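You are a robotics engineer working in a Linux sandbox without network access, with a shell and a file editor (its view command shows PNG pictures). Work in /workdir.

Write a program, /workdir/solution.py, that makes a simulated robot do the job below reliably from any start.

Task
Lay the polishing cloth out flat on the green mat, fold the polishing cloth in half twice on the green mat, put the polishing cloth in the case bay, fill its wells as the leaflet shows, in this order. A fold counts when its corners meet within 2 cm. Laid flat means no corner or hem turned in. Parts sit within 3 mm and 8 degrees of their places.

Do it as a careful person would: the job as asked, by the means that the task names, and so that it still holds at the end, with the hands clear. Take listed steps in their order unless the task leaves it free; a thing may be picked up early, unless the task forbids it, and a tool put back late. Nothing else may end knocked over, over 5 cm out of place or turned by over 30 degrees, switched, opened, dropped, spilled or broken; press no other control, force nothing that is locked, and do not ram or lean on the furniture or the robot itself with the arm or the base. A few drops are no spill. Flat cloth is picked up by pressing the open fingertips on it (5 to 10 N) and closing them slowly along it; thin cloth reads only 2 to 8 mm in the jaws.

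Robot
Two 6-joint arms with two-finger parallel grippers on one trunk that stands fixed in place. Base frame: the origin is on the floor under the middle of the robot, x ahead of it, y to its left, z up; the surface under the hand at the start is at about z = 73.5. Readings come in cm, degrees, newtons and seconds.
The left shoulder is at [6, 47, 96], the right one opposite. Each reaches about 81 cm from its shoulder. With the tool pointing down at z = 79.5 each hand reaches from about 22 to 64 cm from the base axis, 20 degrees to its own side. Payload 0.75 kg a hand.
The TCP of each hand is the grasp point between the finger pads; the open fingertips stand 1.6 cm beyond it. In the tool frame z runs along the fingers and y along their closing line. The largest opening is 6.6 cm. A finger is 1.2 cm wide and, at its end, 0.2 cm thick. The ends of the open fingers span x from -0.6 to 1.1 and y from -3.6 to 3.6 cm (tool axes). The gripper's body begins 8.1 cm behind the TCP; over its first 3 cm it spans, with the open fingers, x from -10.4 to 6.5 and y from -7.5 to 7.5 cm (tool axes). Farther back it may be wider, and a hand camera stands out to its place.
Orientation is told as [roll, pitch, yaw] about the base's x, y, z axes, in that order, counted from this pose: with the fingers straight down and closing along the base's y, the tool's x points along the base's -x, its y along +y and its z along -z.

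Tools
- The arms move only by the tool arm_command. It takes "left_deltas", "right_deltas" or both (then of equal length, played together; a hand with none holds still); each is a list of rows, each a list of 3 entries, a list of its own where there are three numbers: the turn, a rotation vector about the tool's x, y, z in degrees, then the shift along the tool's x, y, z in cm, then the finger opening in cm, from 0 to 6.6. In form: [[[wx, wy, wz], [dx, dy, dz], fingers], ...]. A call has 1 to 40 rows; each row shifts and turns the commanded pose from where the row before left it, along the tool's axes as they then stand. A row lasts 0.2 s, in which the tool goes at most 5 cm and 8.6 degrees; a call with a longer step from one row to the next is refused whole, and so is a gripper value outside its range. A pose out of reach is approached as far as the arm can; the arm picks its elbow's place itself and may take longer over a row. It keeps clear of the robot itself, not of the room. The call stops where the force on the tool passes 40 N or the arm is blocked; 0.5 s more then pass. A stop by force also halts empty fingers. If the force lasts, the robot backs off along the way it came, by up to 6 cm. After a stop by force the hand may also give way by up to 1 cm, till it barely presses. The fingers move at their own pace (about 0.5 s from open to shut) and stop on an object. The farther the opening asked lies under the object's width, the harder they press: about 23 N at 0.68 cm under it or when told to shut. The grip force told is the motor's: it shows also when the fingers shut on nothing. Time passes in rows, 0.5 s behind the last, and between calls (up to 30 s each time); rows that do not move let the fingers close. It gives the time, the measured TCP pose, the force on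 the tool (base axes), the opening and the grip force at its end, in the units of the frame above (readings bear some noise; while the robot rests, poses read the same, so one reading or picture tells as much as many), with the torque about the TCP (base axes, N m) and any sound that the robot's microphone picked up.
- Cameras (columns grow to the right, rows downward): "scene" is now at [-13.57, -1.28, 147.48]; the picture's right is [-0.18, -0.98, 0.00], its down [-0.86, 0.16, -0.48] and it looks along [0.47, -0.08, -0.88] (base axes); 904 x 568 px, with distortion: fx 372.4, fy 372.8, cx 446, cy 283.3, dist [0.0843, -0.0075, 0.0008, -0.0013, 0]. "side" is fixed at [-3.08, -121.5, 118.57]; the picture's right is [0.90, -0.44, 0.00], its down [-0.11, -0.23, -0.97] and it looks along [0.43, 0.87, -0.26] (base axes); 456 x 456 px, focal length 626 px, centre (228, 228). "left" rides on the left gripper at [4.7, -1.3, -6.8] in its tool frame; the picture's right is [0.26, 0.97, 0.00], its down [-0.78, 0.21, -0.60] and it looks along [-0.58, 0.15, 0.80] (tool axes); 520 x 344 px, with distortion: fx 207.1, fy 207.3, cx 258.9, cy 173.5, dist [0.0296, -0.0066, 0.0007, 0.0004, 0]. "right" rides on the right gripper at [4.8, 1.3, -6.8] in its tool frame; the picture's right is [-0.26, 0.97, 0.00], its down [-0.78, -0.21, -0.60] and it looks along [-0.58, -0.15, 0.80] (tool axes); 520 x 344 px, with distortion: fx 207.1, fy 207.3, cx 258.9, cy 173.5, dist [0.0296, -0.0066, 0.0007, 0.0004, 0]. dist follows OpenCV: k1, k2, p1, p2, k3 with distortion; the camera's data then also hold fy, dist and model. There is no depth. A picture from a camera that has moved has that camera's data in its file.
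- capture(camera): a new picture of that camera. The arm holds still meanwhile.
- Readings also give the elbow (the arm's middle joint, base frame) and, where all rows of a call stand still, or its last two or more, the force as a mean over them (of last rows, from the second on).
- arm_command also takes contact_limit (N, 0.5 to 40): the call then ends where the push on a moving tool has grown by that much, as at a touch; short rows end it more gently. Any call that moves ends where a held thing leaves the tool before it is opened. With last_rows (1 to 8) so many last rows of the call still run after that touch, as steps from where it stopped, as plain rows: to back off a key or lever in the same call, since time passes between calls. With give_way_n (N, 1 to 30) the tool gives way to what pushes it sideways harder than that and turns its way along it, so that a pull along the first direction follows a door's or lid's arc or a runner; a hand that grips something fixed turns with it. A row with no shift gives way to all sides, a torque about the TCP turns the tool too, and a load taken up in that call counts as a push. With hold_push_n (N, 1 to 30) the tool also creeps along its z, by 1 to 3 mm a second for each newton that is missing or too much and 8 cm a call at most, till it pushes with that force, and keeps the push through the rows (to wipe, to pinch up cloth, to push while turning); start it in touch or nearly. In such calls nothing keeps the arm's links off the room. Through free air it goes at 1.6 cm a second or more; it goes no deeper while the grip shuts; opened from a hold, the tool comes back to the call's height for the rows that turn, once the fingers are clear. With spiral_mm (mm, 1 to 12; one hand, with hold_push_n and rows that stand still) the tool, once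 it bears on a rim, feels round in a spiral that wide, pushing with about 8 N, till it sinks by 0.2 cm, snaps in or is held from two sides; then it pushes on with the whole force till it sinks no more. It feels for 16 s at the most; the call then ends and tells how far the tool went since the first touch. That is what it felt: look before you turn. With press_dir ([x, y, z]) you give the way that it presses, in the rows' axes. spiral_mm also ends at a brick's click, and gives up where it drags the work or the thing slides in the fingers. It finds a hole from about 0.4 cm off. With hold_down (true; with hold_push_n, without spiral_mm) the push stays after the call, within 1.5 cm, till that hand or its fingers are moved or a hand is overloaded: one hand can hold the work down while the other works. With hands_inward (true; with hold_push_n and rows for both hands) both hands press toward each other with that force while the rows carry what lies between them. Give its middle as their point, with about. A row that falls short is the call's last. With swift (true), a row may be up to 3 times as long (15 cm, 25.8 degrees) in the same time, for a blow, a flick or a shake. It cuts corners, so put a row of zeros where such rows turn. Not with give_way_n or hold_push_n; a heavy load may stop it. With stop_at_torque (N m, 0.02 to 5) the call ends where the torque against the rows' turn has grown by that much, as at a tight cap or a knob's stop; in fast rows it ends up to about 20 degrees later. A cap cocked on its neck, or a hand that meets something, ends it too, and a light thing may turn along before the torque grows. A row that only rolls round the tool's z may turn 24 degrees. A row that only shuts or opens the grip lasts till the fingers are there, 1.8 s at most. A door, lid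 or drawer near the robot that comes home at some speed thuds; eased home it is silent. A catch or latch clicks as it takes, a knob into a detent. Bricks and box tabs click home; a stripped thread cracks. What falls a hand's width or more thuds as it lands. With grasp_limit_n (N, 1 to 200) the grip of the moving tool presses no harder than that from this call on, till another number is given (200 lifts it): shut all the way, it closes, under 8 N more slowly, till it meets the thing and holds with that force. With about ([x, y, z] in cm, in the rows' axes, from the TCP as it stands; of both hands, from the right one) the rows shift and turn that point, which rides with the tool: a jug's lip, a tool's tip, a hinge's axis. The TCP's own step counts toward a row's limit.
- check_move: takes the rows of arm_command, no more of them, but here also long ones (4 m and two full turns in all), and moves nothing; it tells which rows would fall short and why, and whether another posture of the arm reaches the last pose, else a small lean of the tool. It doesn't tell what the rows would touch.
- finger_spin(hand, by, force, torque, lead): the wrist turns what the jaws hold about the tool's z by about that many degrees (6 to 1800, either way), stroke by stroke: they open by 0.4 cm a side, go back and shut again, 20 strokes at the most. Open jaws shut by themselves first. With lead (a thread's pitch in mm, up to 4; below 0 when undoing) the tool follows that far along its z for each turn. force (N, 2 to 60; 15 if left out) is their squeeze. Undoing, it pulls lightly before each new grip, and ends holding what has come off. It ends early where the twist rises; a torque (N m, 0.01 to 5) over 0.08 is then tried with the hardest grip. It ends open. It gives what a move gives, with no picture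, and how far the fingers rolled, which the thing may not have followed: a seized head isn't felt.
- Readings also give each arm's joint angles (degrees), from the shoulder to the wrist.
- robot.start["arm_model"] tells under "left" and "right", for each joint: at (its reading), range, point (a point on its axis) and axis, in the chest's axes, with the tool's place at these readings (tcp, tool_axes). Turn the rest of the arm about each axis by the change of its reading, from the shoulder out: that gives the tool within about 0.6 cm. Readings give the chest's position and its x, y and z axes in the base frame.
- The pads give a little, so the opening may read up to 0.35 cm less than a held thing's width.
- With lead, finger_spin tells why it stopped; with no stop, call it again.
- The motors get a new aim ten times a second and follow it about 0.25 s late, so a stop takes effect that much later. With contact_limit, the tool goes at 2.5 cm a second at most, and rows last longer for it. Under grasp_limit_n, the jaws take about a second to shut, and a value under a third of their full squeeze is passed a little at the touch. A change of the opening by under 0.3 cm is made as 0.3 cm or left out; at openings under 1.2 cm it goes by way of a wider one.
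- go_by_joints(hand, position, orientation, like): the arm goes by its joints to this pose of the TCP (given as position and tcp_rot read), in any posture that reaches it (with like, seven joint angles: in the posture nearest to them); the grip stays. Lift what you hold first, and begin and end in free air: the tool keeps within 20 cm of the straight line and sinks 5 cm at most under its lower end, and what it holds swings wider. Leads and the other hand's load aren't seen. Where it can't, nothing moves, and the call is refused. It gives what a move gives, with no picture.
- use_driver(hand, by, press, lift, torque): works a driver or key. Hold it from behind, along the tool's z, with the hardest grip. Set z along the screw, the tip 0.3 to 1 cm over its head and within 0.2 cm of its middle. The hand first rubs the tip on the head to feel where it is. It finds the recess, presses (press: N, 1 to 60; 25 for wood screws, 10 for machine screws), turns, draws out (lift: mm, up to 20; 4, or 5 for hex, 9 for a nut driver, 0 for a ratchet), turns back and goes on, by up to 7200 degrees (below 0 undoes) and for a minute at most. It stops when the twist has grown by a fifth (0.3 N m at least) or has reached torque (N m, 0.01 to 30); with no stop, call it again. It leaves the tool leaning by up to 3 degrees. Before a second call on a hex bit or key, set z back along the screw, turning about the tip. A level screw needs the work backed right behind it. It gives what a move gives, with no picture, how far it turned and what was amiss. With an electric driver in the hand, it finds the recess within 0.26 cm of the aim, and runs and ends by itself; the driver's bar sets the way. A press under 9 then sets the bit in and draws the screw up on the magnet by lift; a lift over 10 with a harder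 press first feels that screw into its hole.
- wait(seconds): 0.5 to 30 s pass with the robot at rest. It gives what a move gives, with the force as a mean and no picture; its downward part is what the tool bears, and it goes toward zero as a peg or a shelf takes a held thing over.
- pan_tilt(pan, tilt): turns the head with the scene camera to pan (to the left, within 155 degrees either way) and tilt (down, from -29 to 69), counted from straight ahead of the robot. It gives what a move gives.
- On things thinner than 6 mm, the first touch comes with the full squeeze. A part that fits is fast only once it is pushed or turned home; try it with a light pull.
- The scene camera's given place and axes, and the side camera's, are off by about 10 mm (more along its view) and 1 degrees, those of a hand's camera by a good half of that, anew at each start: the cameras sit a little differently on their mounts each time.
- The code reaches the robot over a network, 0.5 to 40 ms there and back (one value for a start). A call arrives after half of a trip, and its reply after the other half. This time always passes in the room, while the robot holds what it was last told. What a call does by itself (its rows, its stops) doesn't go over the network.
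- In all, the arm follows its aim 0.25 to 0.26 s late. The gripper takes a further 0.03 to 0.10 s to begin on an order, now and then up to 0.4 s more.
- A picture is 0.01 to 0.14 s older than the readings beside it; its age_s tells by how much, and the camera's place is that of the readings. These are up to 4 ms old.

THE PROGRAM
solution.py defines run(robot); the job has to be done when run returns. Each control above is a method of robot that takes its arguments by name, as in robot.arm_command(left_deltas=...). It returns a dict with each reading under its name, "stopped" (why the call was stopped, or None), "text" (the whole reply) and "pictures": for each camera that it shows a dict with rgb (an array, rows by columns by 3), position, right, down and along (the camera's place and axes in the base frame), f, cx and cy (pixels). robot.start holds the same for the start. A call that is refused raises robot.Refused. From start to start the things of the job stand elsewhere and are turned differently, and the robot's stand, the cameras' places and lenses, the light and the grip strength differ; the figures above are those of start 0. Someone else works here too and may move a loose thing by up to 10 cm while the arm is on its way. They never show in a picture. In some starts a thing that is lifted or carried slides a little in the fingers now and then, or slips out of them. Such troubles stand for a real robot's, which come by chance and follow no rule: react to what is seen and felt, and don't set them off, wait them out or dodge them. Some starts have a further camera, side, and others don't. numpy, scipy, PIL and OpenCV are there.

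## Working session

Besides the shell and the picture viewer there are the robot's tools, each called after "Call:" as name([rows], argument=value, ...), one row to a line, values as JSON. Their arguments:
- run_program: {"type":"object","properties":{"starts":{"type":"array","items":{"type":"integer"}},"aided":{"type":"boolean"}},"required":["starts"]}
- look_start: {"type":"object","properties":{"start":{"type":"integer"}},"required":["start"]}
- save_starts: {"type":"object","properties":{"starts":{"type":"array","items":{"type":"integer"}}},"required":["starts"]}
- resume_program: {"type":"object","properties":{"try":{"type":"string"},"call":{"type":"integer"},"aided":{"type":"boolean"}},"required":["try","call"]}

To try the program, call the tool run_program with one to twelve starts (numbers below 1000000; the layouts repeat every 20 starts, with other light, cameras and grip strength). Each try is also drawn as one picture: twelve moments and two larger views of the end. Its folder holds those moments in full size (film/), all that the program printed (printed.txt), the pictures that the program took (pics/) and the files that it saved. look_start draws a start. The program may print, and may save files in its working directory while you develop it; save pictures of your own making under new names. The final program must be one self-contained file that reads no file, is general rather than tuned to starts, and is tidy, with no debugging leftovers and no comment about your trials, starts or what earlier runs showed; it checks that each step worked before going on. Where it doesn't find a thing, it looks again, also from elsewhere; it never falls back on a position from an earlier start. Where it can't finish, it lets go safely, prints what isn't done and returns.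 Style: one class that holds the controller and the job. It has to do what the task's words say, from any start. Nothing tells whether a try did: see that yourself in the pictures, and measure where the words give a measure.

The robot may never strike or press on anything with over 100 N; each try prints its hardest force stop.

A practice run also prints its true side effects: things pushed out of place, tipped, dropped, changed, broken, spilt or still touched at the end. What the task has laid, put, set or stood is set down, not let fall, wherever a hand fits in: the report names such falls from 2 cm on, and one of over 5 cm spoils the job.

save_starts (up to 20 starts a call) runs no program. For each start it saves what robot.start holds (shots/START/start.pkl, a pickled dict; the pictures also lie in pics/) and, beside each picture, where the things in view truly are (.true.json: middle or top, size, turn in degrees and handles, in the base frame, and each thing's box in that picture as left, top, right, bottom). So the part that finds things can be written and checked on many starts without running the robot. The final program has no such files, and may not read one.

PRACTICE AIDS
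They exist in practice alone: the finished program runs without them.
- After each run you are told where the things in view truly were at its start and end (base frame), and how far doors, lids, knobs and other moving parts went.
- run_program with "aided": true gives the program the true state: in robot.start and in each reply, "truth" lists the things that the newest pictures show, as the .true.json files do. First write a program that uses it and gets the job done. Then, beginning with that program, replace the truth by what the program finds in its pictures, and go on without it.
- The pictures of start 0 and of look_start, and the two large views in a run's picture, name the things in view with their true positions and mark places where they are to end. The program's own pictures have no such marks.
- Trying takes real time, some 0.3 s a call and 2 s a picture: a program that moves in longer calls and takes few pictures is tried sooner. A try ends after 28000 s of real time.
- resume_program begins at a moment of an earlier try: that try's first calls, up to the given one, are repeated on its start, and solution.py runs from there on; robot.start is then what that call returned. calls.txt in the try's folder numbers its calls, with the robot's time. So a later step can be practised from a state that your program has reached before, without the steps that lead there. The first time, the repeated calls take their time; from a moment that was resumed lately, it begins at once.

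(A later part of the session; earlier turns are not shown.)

```bash
cd /workdir && ls && cp src/50_fold.py tmp/50_fold_sweep.py && cp src_108/50_fold.py src/50_fold.py && for f in src/*.py; do b=$(basename $f); echo "== $b $(wc -l < $f)"; diff src_108/$b $f | head -80; done
```

```text
__pycache__
base.py
cm.py
cu.py
dev.py
dv.py
exp.py
fing.py
hm.py
hp.py
ident.py
kin.py
lg.py
lg2.sh
mock.py
mont.py
pdata.py
pics
plan1.py
rs.sh
runs
shots
solution.py
sq.py
src
src_079
src_086
src_090
src_093
src_095
src_096
src_102
src_103
src_104
src_105
src_106
src_106b
src_107
src_108
src_111
src_112
src_113
src_114
start0
tm.py
tmp
tw.py
v.sh
vis.py
vv.sh
vw.py
vw2.py
== 00_head.py 175
7c7
< from itertools import permutations, product
---
> from itertools import permutations, product, takewhile
37c37
< ROUNDS = 8                          # how often the cloth is laid out and folded at the most
---
> ROUNDS = 12                         # how often the cloth is laid out and folded at the most
== 10_arms.py 279
== 20_cams.py 244
== 30_cloth_sight.py 140
127c127
<     def corner_from_hand(self, hand, corner):
---
>     def corner_from_hand(self, hand, corner, z=MAT_Z + 0.1):
129c129
<         outline = self.cloth_outline(self.look_placed(hand), corner["tip"])
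---
>         outline = self.cloth_outline(self.look_placed(hand), corner["tip"], z)
== 40_cloth_hand.py 206
9,10c9,13
<     def corner_spot(self, hand, corner, inset, skew=0):
<         """Where and how to pinch a corner with level fingertips, best across its middle line; or None."""
---
>     def corner_options(self, hand, corner, inset, skew=0, tilts=(0,), margin=2.4):
>         """The ways to pinch a corner with level fingertips, best across its middle line: a list of (cost, spot).
> 
>         Each of the tilts is a lean beyond what the reach needs.
>         """
15,17c18,19
<             return None
<         out = self.bearing(hand, point)
<         options = []
---
>             return []
>         out, options = self.bearing(hand, point), []
23,28c25,35
<             for lean in range(0, 39 if way > 0 else 31, 2):
<                 if self.reaches(hand, point - UP * 1.2, tool_axes(yaw, lean * way)):
<                     if min(self.clearance(point, tool_axes(yaw, lean * way), opening) for opening in (1, OPEN)) > 0.8:
<                         options.append((lean / 2 + abs(wrap(change, 180)) + abs(wrap(yaw - out)) / 20, yaw, lean * way))
<                     break
<         return (point, tool_axes(*min(options)[1:])) if options else None
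---
>             leans = range(0, 39 if way > 0 else 31, 2)
>             least = next((lean for lean in leans if self.reaches(hand, point - UP * 1.2, tool_axes(yaw, lean * way), margin)), 99)
>             for lean in filter(leans.__contains__, np.add(tilts, least)):
>                 axes = tool_axes(yaw, lean * way)
>                 if min(self.clearance(point, axes, opening) for opening in (1, OPEN)) > 0.8:
>                     options.append((lean / 2 + abs(wrap(change, 180)) + abs(wrap(yaw - out)) / 20, (point, axes)))
>         return sorted(options, key=lambda option: option[0])
> 
>     def corner_spot(self, hand, corner, inset, skew=0):
>         """The best of those ways as (point, axes), or None."""
>         return next((spot for _, spot in self.corner_options(hand, corner, inset, skew)), None)
== 45_flat.py 351
288,289c288,289
<         corners = {h: self.box_corner(sight, 45 * SIDE[h]) for h in HANDS}
<         plan = {h: self.stroke_between(h, *(at_height(corners[h]["tip"] + toward(-135 * SIDE[h]) * inset, MAT_Z)
---
>         corners = {h: self.box_corner(sight, self.slant() - 90 + 45 * SIDE[h]) for h in HANDS}
>         plan = {h: self.stroke_between(h, *(at_height(corners[h]["tip"] + toward(self.slant() + 90 + 45 * SIDE[h]) * inset, MAT_Z)
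309c309
<         elif sight["sides"][0] < 19.5 and np.ptp(sight["outline"][:, 0]) < 21:
---
>         elif sight["sides"][0] < 19.5 and np.ptp(sight["outline"] @ toward(self.slant() - 90)) < 21:
== 50_fold.py 308
== 60_parts_sight.py 316
171a172,183
>     def find_part(self, camera, maps, name, feet=None):
>         """Place a part by this picture, among these feet or else anywhere beside the case; False if it does not show."""
>         if feet is None:
>             feet = self.on_mat(-2, -34, TABLE_Z) + grid(22, 32, 0.5)
>             feet = feet[(np.abs((feet - self.case) @ self.case_axes)[:, :2] > vec(10.5, 15.5)).any(1)]
>         plain = 1 - self.covered(camera, self.places)
>         foot, likeness = self.search_part(camera, {colour: values * plain for colour, values in maps.items()}, name, feet)
>         self.trace("%s %.2f %s" % (name, likeness, foot - self.mat), [])
>         if likeness > 0.4:
>             self.places[name] = (foot, UP)
>         return likeness > 0.4
> 
180,181d191
<         feet = self.on_mat(-2, -34, TABLE_Z) + grid(22, 32, 0.5)
<         feet = feet[(np.abs((feet - self.case) @ self.case_axes)[:, :2] > vec(10.5, 15.5)).any(1)]
184,191c194,195
<             plain = 1 - self.covered(camera, self.places)
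<             shown = {colour: values * plain for colour, values in maps.items()}
<             foot, likeness = self.search_part(camera, shown, name, feet)
<             if likeness <= 0.4 and name == crooked:
<                 foot, likeness = self.search_part(camera, shown, name, self.seat(name) + grid(3, 3, 0.5))
<             self.trace("%s %.2f %s" % (name, likeness, foot - self.mat), [])
<             if likeness > 0.4:
<                 self.places[name] = (foot, UP)
---
>             if not self.find_part(camera, maps, name) and name == crooked:
>                 self.find_part(camera, maps, name, self.seat(name) + grid(3, 3, 0.5))
192a197,208
> 
>     def look_round(self, name):
>         """Search for a part that the head does not see with the right hand's camera; False if it does not show."""
>         for x, y in ((-17, -27), (-17, -47), (-2, -22), (-2, -52)):
>             point = self.on_mat(x, y, TABLE_Z + 22)
>             axes = self.leaning("right", point)
>             if axes is not None:
>                 self.approach({"right": (point, axes)}, OPEN)
>                 camera = self.look("right")
>                 if self.find_part(camera, self.colour_maps(camera), name):
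>                     return True
>         return False
== 70_parts.py 184
48c48,49
<         if not self.part_from_hand(name, 4):
---
>         axes = self.grasp_axes(name, self.places[name][0], lean, 2) if self.part_from_hand(name, 4) else None
>         if axes is None:
50c51
<         self.move(hand, tips(over + 0.8), axes, opening)
---
>         self.approach({hand: (tips(over + 0.8), axes)}, opening)
== 90_job.py 108
61c61
<             self.lenience = count // 2
---
>             self.lenience = min(count // 2, 3)
78c78
<             if not (self.survey(crooked=crooked) and name in self.places):
---
>             if not (self.survey(crooked=crooked) and (name in self.places or self.look_round(name))):
81,87c81,89
<             if self.take_part(name) and self.insert_part(name):
<                 self.seated.append(name)
<                 if not self.stands_crooked(name):
<                     return True
<                 crooked = self.seated.pop()
<             elif self.held:
<                 self.stand_back(name, home)
---
>             try:
>                 if self.take_part(name) and self.insert_part(name):
>                     self.seated.append(name)
>                     if not self.stands_crooked(name):
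>                         return True
>                     crooked = self.seated.pop()
>             finally:
>                 if self.held:
>                     self.stand_back(name, home)
90a93
>         """Do the steps in their order, up to the first one that cannot be done."""
92,98c95,108
<         if not (self.calibrate_head() and all(map(self.calibrate_arm, HANDS)) and self.survey()):
<             return
<         if not self.do_cloth():
<             return
<         for name in PARTS:
<             if not self.fill_well(name):
<                 return
---
>         if self.calibrate_head() and all(map(self.calibrate_arm, HANDS)) and self.survey() and self.do_cloth():
>             self.done += ["seat the " + name for name in takewhile(self.fill_well, PARTS)]
> 
>     def run(self):
>         """Do the job; however it ends, let go, draw the hands back and tell what is not done."""
>         try:
>             self.work()
>         except self.robot.Refused as refusal:
>             print("The robot refused a call:", refusal)
>         finally:
>             self.put_down()
>             self.park()
>             missing = [step for step in STEPS if step not in self.done]
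>             print("Not done: " + "; ".join(missing) if missing else "All steps are done.")
```

```bash
cd /workdir && cat src/00_head.py src/50_fold.py
```

```text
"""Lay out and fold a polishing cloth, put it in its case and fill the case's wells.

Lengths are in cm and angles in degrees, in the robot's base frame. A pose is
(point, axes) of the middle between the fingertips, where it truly is.
"""
import re
from itertools import permutations, product, takewhile

import cv2
import numpy as np
from scipy.optimize import least_squares
from scipy.spatial.transform import Rotation

HANDS = ("left", "right")
SIDE = {"left": 1, "right": -1}
OTHER = {"left": "right", "right": "left"}
UP = np.array([0.0, 0.0, 1.0])
TOOL_DOWN = np.diag([-1.0, 1.0, -1.0])
TIP = np.array([0.4, 0.0, 1.6])     # the fingertips, from the TCP in tool axes
UPPER_ARM, FOREARM, HAND = 30.6, 30.0, 20.0
TRUNK_X = 23.5                      # near the table the hands keep this far ahead of the robot's middle
OPEN = 6.6
BODY = np.array([                   # boxes round the gripper, in tool axes from the fingertips
    [[-3.4, -7.5, -10.1], [2.6, 7.5, -6.6]],
    [[-10.8, -2.5, -14.6], [2.6, 2.5, -9.7]],
    [[2.6, -3.5, -11.0], [6.3, 3.5, -7.9]],
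    [[-4.5, -4.5, -23.0], [4.5, 4.5, -10.0]]])
BODY_CORNERS = np.array([[box[i, 0], box[j, 1], box[k, 2]] for box in BODY for i, j, k in np.ndindex(2, 2, 2)])

TABLE_Z = 73.5
MAT_Z = 73.7
TRAVEL_Z = 88.0                     # fingertips at this height clear all that stands on the table
TABLE_EDGE, TABLE_END = 24.0, 38.0  # from the mat's middle toward the robot, and to the left
MAT = 37.0                          # side of the green mat
CLOTH = 30.0                        # side of the cloth
INSET, TIP_INSET = 1.1, 0.65        # how far from its tip a corner is pinched: to drag, and to hang a hem flat
ROUNDS = 12                         # how often the cloth is laid out and folded at the most
LAYINGS = 30                        # how often it is taken up in one round to get it flat
ROLL = 33                           # how far the hands tip over as they lay the second fold down
CASE_Z = 75.7                       # top of the case's block of wells
FLOOR_Z = 73.9                      # floor of the wells and the bay
WELL_DEPTH = 1.68                   # below the chamfer
BAY = np.array([0.0, 5.0, 0.0])     # the bay's middle, in the case's axes

# The parts in the leaflet's order. well: x, y and radius in the case's axes; grip: the fingertips' height
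# over the foot; bands: (bottom, top, radius, colour) from the foot up; rings: (height, radius, half the arc)
# of the edges that the camera of the holding hand sees.
PARTS = {
    "dust blower": {
        "well": (7.2, -12.1, 1.27), "grip": 3.5,
        "bands": ((0, 3.4, 1.2, "red"), (3.4, 5.7, 1.8, "red"), (5.7, 8.8, 0.3, None))},
    "lens spray": {
        "well": (7.2, -7.1, 1.47), "grip": 3.6,
        "bands": ((0, 2.8, 1.4, None), (2.8, 6.4, 1.4, "cool"), (6.4, 8.8, 0.9, "blue")),
        "rings": ((0, 1.4, 70), (2.37, 1.41, 70), (5.0, 1.41, 60), (6.26, 0.94, 80), (8.8, 0.8, 180))},
    "dusting brush": {
        "well": (1.82, -12.1, 1.02), "grip": 2.8,
        "bands": ((0, 4.0, 0.95, "dark"), (4.0, 5.3, 0.8, None), (5.3, 7.2, 0.95, "brown")),
        "rings": ((0, 0.95, 70), (4.1, 0.8, 70), (5.3, 0.74, 70), (7.2, 0.68, 180))},
    "swab tube": {
        "well": (1.82, -7.1, 1.17), "grip": 4.2,
        "bands": ((0, 2.2, 1.1, None), (2.2, 4.9, 1.1, "dark"), (4.9, 6.5, 1.1, None), (6.5, 7.6, 1.15, "yellow")),
        "rings": ((0, 1.1, 70), (2.53, 1.11, 70), (5.1, 1.11, 60), (6.35, 1.16, 60), (7.55, 1.17, 180))},
    "grease pot": {
        "well": (-2.58, -9.6, 1.88), "grip": 2.1,
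        "bands": ((0, 2.6, 1.78, None), (2.6, 3.6, 1.85, "slate")),
        "rings": ((0, 1.8, 60), (2.6, 1.86, 60), (3.6, 1.85, 180))},
    "green filter": {
        "well": (-7.2, -12.1, 1.69), "grip": 1.9,
        "bands": ((0, 3.2, 1.6, "green"),), "rings": ((0, 1.6, 60), (3.2, 1.6, 180))},
    "red filter": {
        "well": (-7.2, -7.1, 1.69), "grip": 1.9,
        "bands": ((0, 3.2, 1.6, "red"),), "rings": ((0, 1.6, 60), (3.2, 1.6, 180))}}

BLOWER = (  # the outlines of the held dust blower's stem, bulb and nozzle, as (height, radius)
    ((0, 1.21), (0.05, 1.26), (2.5, 1.26)),
    ((2.5, 1.36), (3.2, 1.76), (4.2, 1.94), (5.2, 1.78), (5.7, 1.48), (6.2, 1.13), (7, 0.35)),
    ((7, 0.32), (8.68, 0.32), (8.8, 0.2)))
BULB, SQUEEZE = 4.4, 0.835          # the height of the bulb's middle, and how much narrower the pads make it

STEPS = ["lay the cloth flat", "fold it twice", "put it in the bay"] + ["seat the " + name for name in PARTS]


def vec(*values):
    return np.array(values, float)


def norm(v):
    return np.linalg.norm(v, axis=-1)


def unit(v):
    return v / np.maximum(norm(v), 1e-9)[..., None]


def turn(rotvec):
    return Rotation.from_rotvec(rotvec, degrees=True).as_matrix()


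def rotvec(matrix):
    return Rotation.from_matrix(matrix).as_rotvec(degrees=True)


def heading(v):
    return np.degrees(np.arctan2(v[1], v[0]))


def toward(angle):
    return vec(np.cos(np.radians(angle)), np.sin(np.radians(angle)), 0)


def wrap(angle, period=360.0):
    return (angle + period / 2) % period - period / 2


def above(value, limit, width):
    """A soft test: 0 well under the limit, 1 well over it."""
    return np.clip((value - limit) / width + 0.5, 0, 1)


def at_height(point, z):
    return vec(point[0], point[1], z)


def grid(half_x, half_y, step):
    """Level offsets round the origin."""
    x, y = np.meshgrid(*(np.arange(-half, half + step / 2, step) for half in (half_x, half_y)))
    return np.stack([x.ravel(), y.ravel(), np.zeros(x.size)], -1)


def yaw_of(axes):
    """The yaw of a tool once it is stood upright the shortest way."""
    upright = turn(unit(np.cross(axes[:, 2], -UP)) * lean_of(axes)) @ axes
    return heading(-upright[:, 0])


def lean_of(axes):
    return np.degrees(np.arccos(np.clip(-axes[2, 2], -1, 1)))


def tool_axes(yaw, lean=0.0):
    """Fingers down, leaning forward along yaw, closing level and across it."""
    return turn(UP * yaw) @ turn(vec(0, -lean, 0)) @ TOOL_DOWN


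class Job:
    """The controller and the job."""

    def __init__(self, robot):
        self.robot = robot
        self.reading = robot.start
        self.shoulder = {h: np.add(robot.start["arm_model"][h]["point"][1], robot.start["chest position"])
                         for h in HANDS}
        self.command = {h: self.read_tcp(h) for h in HANDS}
        self.opening = {h: OPEN for h in HANDS}
        self.arm_errors = {h: [] for h in HANDS}
        self.told_mount, self.mount = {}, {}
        for h in HANDS:
            camera = self.camera_of(robot.start["pictures"][h])
            point, axes = self.command[h]
            self.told_mount[h] = (axes.T @ (camera["at"] - point) - TIP, axes.T @ camera["axes"])
            self.mount[h] = self.told_mount[h]
        self.gains = {name: np.ones(3) for name in HANDS + ("scene",)}
        self.head_error, self.gaze, self.glancing = np.zeros(6), None, False
        self.mat, self.mat_axes = None, np.eye(3)
        self.grip_turn = {h: 0 for h in HANDS}
        self.grip_doubt = {h: np.inf for h in HANDS}
        self.let_go_at, self.tried = [], []
        self.line, self.fold_heading, self.lenience = None, 0, 0
        self.held, self.lean = None, 0
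        self.case, self.case_axes = None, np.eye(3)
        self.places = {}
        self.seated = []
        self.done = []


    # --------------------------------------------------------------- folding

    def level_spot(self, hand, point, yaw, least=0, skew=0, margin=2.4):
        """A pose on the mat with level fingertips, or None.

        It leans along its yaw as the reach needs, and turns up to skew away from the shoulder where that helps.
        """
        options = []
        for change in np.arange(0, skew + 1, 10):
            turned = yaw + change * np.sign(wrap(self.bearing(hand, point) - yaw))
            for lean in range(least, 43, 2):
                spot = at_height(point, MAT_Z + 0.1 + 0.49 * np.sin(np.radians(lean))), tool_axes(turned, lean)
                if self.reaches(hand, spot[0] - UP * 1.2, spot[1], margin):
                    if self.clearance(*spot, 4.8) > 0.6:
                        options.append((lean + change, spot))
                    break
        return min(options, key=lambda option: option[0])[1] if options else None

    def look_placed(self, hand):
        """A hand's picture, with the arm's error learnt anew from the mat's edges in it."""
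        camera = self.look(hand)
        change, seen = self.fit_camera(camera, self.mat_edges(), (12, 5, 2), vec(0.5, 0.5, 0.4, 1.5, 1.5, 1.5))
        if np.sort(seen.reshape(4, -1).sum(1))[1] >= 5:
            self.note_arm_error(hand, camera["read"], self.pose_behind(self.moved(camera, change)))
        return self.mounted(camera, self.true_pose(hand, *camera["read"]))

    def edge_middle(self, camera, middle, inward):
        """The middle of a full-length edge of the cloth, as this camera shows it near middle; or None.

        What the edge lacks of its length lies in waves, most of them in its far half.
        """
        outline = self.cloth_outline(camera)
        if outline is None:
            return None
        along = np.cross(UP, inward)
        along *= np.sign(along[0])
        u, v = ((outline[0][outline[1]] - middle) @ axis for axis in (along, inward))
        near = v[(abs(u) < 3) & (abs(v) < 3)]
        if len(near) < 8:
            return None
        v = v - np.median(near)
        ends = [u[(abs(u - end * CLOTH / 2) < 3) & (v > 1.2) & (v < 4.5)] for end in (1, -1)]
        if min(len(end) for end in ends) < 6:
            return None
        far, close = (np.median(end) for end in ends)
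        self.trace("edge %.2f" % (far - close), [])
        slack = max(0, CLOTH + 0.2 - (far - close))
        return middle + along * ((far + close) / 2 + slack * 0.3) + inward * np.median(near)

    def ridge_stations(self, centre, across, span, height, least=0):
        """Both hands facing each other on a ridge that runs from right to left with the heading across."""
        return {h: self.held_station(h, at_height(centre + toward(across) * SIDE[h] * span / 2, MAT_Z + height),
                                     across + 90 + 90 * SIDE[h], least) for h in HANDS}

    def edge_near(self, camera, point, inward):
        """The point moved along inward onto the cloth's edge, as this camera shows it; or None."""
        outline = self.cloth_outline(camera, point)
        if outline is None:
            return None
        u, v = ((outline[0][outline[1]] - point) @ axis for axis in (np.cross(UP, inward), inward))
        near = v[(abs(u) < 3) & (abs(v) < 2.5)]
        return point + inward * np.median(near) if len(near) >= 8 else None

    def bare_band(self, camera, hem, across):
        """How far the upper hem lies back from the lower one: it shows as a faint step from dark to light."""
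        back, aside = np.meshgrid(np.arange(0.2, 3.2, 0.05), np.arange(-1.5, 1.6, 0.1))
        points = hem - across * back[..., None] + np.cross(UP, across) * aside[..., None]
        light = np.log(self.sample(camera["rgb"], self.project(camera, points)) @ vec(1, 0.5, 0) + 5).mean(0)
        steps = light[4:] - light[:-4]
        return back[0, 1 + (steps - np.convolve(steps, np.ones(21) / 21, "same")).argmax()]

    def ridge_path(self, end, across, span, way, least):
        """The stations that hang a doubled cloth up by its ridge, swing it out and lay it, the ridge at end."""
        return [self.ridge_stations(end - toward(way) * back, across, span, height, least)
                for back, height in ((13, 17), (19, 15.5), (11, 8.3), (5, 3.5), (0, 1.2))]

    def strip_spots(self, hem, fold, far):
        """Where to take the once folded cloth, with the hand far on the lower hem and the other one near the fold.

        Gives (effort, {hand: spot}); the effort is endless where the hands do not get there together.
        """
        across, near = heading(hem - fold), OTHER[far]
        first = self.level_spot(far, hem - toward(across) * 0.1, across, 0, 0, 1.7)
        options = [(np.inf, None)]
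        for skew in (0, 10, 20, 30, 45) if first else ():
            for least in range(18, 43, 4):
                second = self.level_spot(near, fold + toward(across) * 0.62, across - SIDE[near] * skew, least, 0, 1.7)
                apart = self.hands_apart(first, second) if second else 0
                if apart > 2:
                    effort = lean_of(first[1]) + skew + lean_of(second[1]) / 2 + 12 * max(0, 3 - apart) + 8 * (far == "right")
                    options.append((effort, {far: first, near: second}))
        return min(options, key=lambda option: option[0])

    def take_sides(self, sight):
        """Pinch the flat cloth at the middles of its side hems; True if both hold."""
        middles = {h: (self.box_corner(sight, 45 * SIDE[h])["tip"] + self.box_corner(sight, 135 * SIDE[h])["tip"]) / 2
                   for h in HANDS}
        inward = {h: unit(middles[OTHER[h]] - middles[h]) for h in HANDS}
        for force in (15, 17):
            self.approach({h: (p + UP * 14, self.leaning(h, p + UP * 14, heading(inward[h]))) for h, p in middles.items()}, OPEN)
            spots = {}
            for h in middles:
                middle = self.edge_middle(self.look_placed(h), middles[h], inward[h])
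                middle = middles[h] if middle is None else middle
                spots[h] = self.level_spot(h, middle + inward[h] * 1.2, heading(inward[h]) - 13, 0, 30)
                self.grip_turn[h] = 0
            if None in spots.values():
                return False
            self.approach({h: (point + UP * 4, axes) for h, (point, axes) in spots.items()}, 4.8)
            if self.pinch(spots, force):
                return True
            middles = {h: middles[h] for h in HANDS if not self.holds(h)}
        return False

    def fold_once(self, sight):
        """Lift the flat cloth by the middles of its side hems and lay it down doubled; True if it was laid."""
        if not self.take_sides(sight):
            return False
        left, right = (self.pose(h)[0] for h in HANDS)
        span, centre, across = self.hand_gap(), (left + right) / 2, left - right

        def path(end, span):
            stations = self.ridge_path(end, 90, span, 180, 20)
            return stations[:-1] + [self.ridge_stations(end, 90, span, 1.0)]

        def cost(end):
            effort = min(self.strip_spots(end + vec(13.8, 0, 0), end - vec(1.4, 0, 0), h)[0] for h in HANDS)
            off = abs(end[1] - self.mat[1])
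            return min(effort, 200) + off + max(0, off - 3) * 8 + 40 * max(0, 1 - self.room_along(path(end, span + 0.5)))

        end = min((vec(max(self.mat[0] - 16.6, 32), self.mat[1] + y, MAT_Z) for y in (-3.6, -3, -2, -1, 0, 1, 2, 3, 3.6)), key=cost)
        self.trace("strip at %s cost %.0f" % (end - self.mat, cost(end)), [])
        if not self.carry([self.ridge_stations(centre, heading(across), span, z) for z in (8, 17)] + path(end, span)[:1], 1.7):
            return False
        span = self.draw_taut(lambda span: path(end, span)[0], span, span + 6, 1.9)
        if not (self.holds_all() and self.carry(path(end, span)[1:], 3.5)):
            return False
        self.trace("laid", HANDS)
        self.let_go(*HANDS)
        return True

    def take_strip(self, sight):
        """Pinch the once folded cloth across its middle; gives the heading from its fold to its hems, or None.

        A pinch takes one layer only, so the upper hem is first stroked back to bare the lower one, on which it rides.
        """
        hem, fold = ((self.box_corner(sight, way)["tip"] + self.box_corner(sight, -way)["tip"]) / 2 for way in (45, 135))
        across, far = unit(hem - fold), min(HANDS, key=lambda h: self.strip_spots(hem, fold, h)[0])
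        near, spots = OTHER[far], self.strip_spots(hem, fold, far)[1]
        if spots is None:
            return None

        def hover(hand, height, back=0.0, aside=0.0, opening=None):
            point = spots[hand][0] + UP * height - across * back + np.cross(UP, across) * SIDE[hand] * aside
            return {hand: (point, spots[hand][1], opening)}

        self.approach({h: hover(h, 13, 5)[h][:2] for h in HANDS}, OPEN)
        for h in HANDS:
            self.look_placed(h)
        self.trace("far %s scene %s %s" % (far, hem - self.mat, fold - self.mat), [])
        bare = 0
        for _ in range(3):
            self.play(self.route([{**hover(far, 4, bare + 1.3, 0, 4.6), **hover(near, 7, 3, 11, 4.3)}], 3))
            self.touch_down({far: hover(far, 0, bare + 1.3)[far][:2]})
            self.slide({far: self.pose(far)[0] - across * (1.85 - bare * 0.7)})
            self.lift_off(far)
            self.play(self.route([hover(far, 4, opening=4.3)] * 3, 3))
            camera = self.look(far)
            hem = self.edge_near(camera, hem, across)
            if hem is None:
                return None
            bare = self.bare_band(camera, hem, across)
            self.trace("R bare %.2f" % bare, [])
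            if bare > 0.85:
                break
        self.play(self.route([hover(near, 4)] * 3, 3))
        fold = self.edge_near(self.look(near), fold, across)
        if fold is None:
            return None
        spots = self.strip_spots(hem, fold, far)[1] or spots
        self.trace("hem %s fold %s width %.2f" % (hem - self.mat, fold - self.mat, (hem - fold) @ across), [])
        if not self.pinch(spots, 13, 0.2) and self.lenience:
            again = {h: spot for h, spot in spots.items() if not self.holds(h)}
            self.play(self.route([{h: (point + UP * 4, axes, 4.3) for h, (point, axes) in again.items()}] * 3, 3))
            for h, (point, axes) in again.items():
                edge = self.edge_near(self.look(h), hem if h == far else fold, across)
                if edge is not None:
                    again[h] = (at_height(edge + across * (-0.25 if h == far else 0.75), point[2]), axes)
            if not self.pinch(again, 15, 0.2):
                return None
        both_layers = self.reading[near + "_opening"] > 0.215
        return heading(across) if self.holds_all() and (both_layers or self.lenience) else None

    def fold_again(self, sight):
        """Hang the once folded cloth up by its middle and lay it down with the new fold toward the case."""
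        taken = self.take_strip(sight)
        if taken is None:
            return False
        held = {h: self.aim(h) for h in HANDS}
        middle = (held["left"][0] + held["right"][0]) / 2
        self.trace("apart %.1f" % self.hands_apart(held["left"], held["right"]), HANDS)

        def poses(centre, across, z, wish=0):
            rotation, way = turn(UP * (across - taken)), {}
            for h, (point, axes) in held.items():
                point = at_height(centre, MAT_Z + z) + rotation @ at_height(point - middle, 0)
                rolls = sorted(range(-45, 46, 3), key=lambda roll: abs(roll - wish))
                rolled = (turn(toward(across) * roll) @ rotation @ axes for roll in rolls)
                way[h] = (point, next((axes for axes in rolled if self.reaches(h, point, axes, 1.7)), None), None)
            return way

        def possible(ways):
            return all(all(way[h][1] is not None for h in HANDS) and self.hands_apart(*(way[h][:2] for h in HANDS)) > 1
                       for way in ways)

        def path(end, across):
            return [poses(end + toward(across + 90) * back, across, z, ROLL * share)
                    for back, z, share in ((13, 18.5, 0), (18, 16.5, 0), (10.5, 8.3, 0.5), (5, 3.5, 1), (0, 1.4, 1))]

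        def cost(place):
            end, across = place
            square = np.array([end + toward(across) * side + toward(across + 90) * back for side in (-8, 8) for back in (-0.5, 15.2)])
            if np.abs((square - self.mat) @ self.mat_axes)[:, :2].max() > MAT / 2 - 0.2:
                return np.inf
            last = poses(end, across, 1.4, ROLL)
            if not possible([last]) or self.level_spot("right", end + toward(across + 90) * 1.5, across, 0, 10) is None:
                return np.inf
            room = min(self.clearance(*last[h][:2], 3) for h in HANDS)
            rolls = [rotvec(last[h][1] @ (turn(UP * (across - taken)) @ held[h][1]).T) @ toward(across) for h in HANDS]
            self.rolls = rolls
            return (abs(across) / 5 + (ROLL - min(rolls)) / 6
                    - (end - self.mat) @ vec(0.4, 0.1, 0) + 40 * max(0, 1 - room))

        places = [(self.on_mat(x, y), across) for x in np.arange(-9, 1, 1.5) for y in range(-14, 3, 2) for across in (-15, 0, 15, 30, 45)]
        place = next((place for place in sorted(places, key=cost) if cost(place) < np.inf and possible(path(*place))), None)
        if place is None:
            return False
        ways, hung = path(*place), poses(middle, taken, 17.5)
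        self.trace("R square at %s %d cost %.0f rolls %s" % (place[0] - self.mat, place[1], cost(place), np.round(self.rolls)), [])
        if not self.play(self.route([poses(middle, taken, 8), hung], 1.5)):
            return False
        self.across = taken
        self.peek('hung')
        if not (self.play(self.route(ways[:1], 2)) and self.holds_all() and self.play(self.route(ways[1:], 3))):
            return False
        for _ in range(2):
            self.steer({h: ways[-1][h][:2] for h in HANDS})
        self.across = place[1]
        self.trace("laid", HANDS)
        self.peek('laid')
        self.let_go(*HANDS, opening=1.4, away=toward(place[1] - 90) * 2.3 + UP * 0.8)
        self.fold_heading = place[1] - 90
        return True

    def take_fold(self, sight, bite):
        """Pinch the folded cloth bite deep at the middle of its last fold; gives (that middle, inward), or None.

        A pinch that misses the inner layer has only pulled at the top one, which is then stroked back.
        """
        ends = [self.box_corner(sight, self.fold_heading + way)["tip"] for way in (45, -45)]
        middle, yaw = (ends[0] + ends[1]) / 2, heading(ends[0] - ends[1])
        inward = toward(yaw + 90)
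        spot = self.level_spot("right", middle + inward * 0.7, yaw, 0, 10)
        if spot is None:
            return None
        self.approach({"right": (middle + UP * 7, spot[1])}, OPEN)
        middle = self.edge_near(self.look_placed("right"), middle, inward)
        spot = None if middle is None else self.level_spot("right", middle + inward * (bite - 0.6) / 2, yaw, 0, 10)
        if spot is None:
            return None
        self.approach({"right": (spot[0] + UP * 4.5, spot[1])}, bite + 0.6)
        if self.pinch({"right": spot}, 15) and self.reading["right_opening"] > 0.26 - 0.04 * self.lenience:
            self.grip_turn["right"] = yaw_of(spot[1]) - heading(inward)
            return middle, inward
        self.put_down()
        for hand in HANDS[::-1]:
            stroke = self.stroke_between(hand, *(at_height(middle + inward * inset, MAT_Z) for inset in (9, 10.4)))
            if stroke:
                if hand == "left":
                    self.park("right")
                self.stroke({hand: stroke})
                break
        return None

    def stow_cloth(self, sight, bite):
        """Pinch the folded cloth's last fold and draw it over the case's rim into the bay."""
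        if not (self.survey() and self.place_by_case()):
            return False
        hand, case_error = "right", self.arm_errors["right"][-1]
        taken = self.take_fold(sight, bite)
        if taken is None:
            return False
        self.arm_errors[hand].append(case_error)
        tail, stations = taken[0] + taken[1] * 11, []
        for x, y, z in ((4.5, 14, 4.5), (3.5, 7, 4.5), (1.8, 0, 4.5), (1.2, -4, 3), (1, -6.8, 2)):
            point = at_height(self.bay() + vec(x, y, 0), MAT_Z + z)
            while self.leaning(hand, point - UP, None) is None or lean_of(self.leaning(hand, point - UP, None)) > 40:
                point = point - toward(self.bearing(hand, point)) * 0.5
            tail = point + unit(at_height(tail - point, 0)) * 11
            stations.append({hand: self.held_station(hand, point, heading(tail - point))})
        if not self.carry(stations, 1.5):
            return False
        self.steer({hand: (point, self.aim(hand)[1])})
        self.trace("laid", [hand])
        self.let_go(hand, opening=3)
        self.fold_heading = -90
        return True
```

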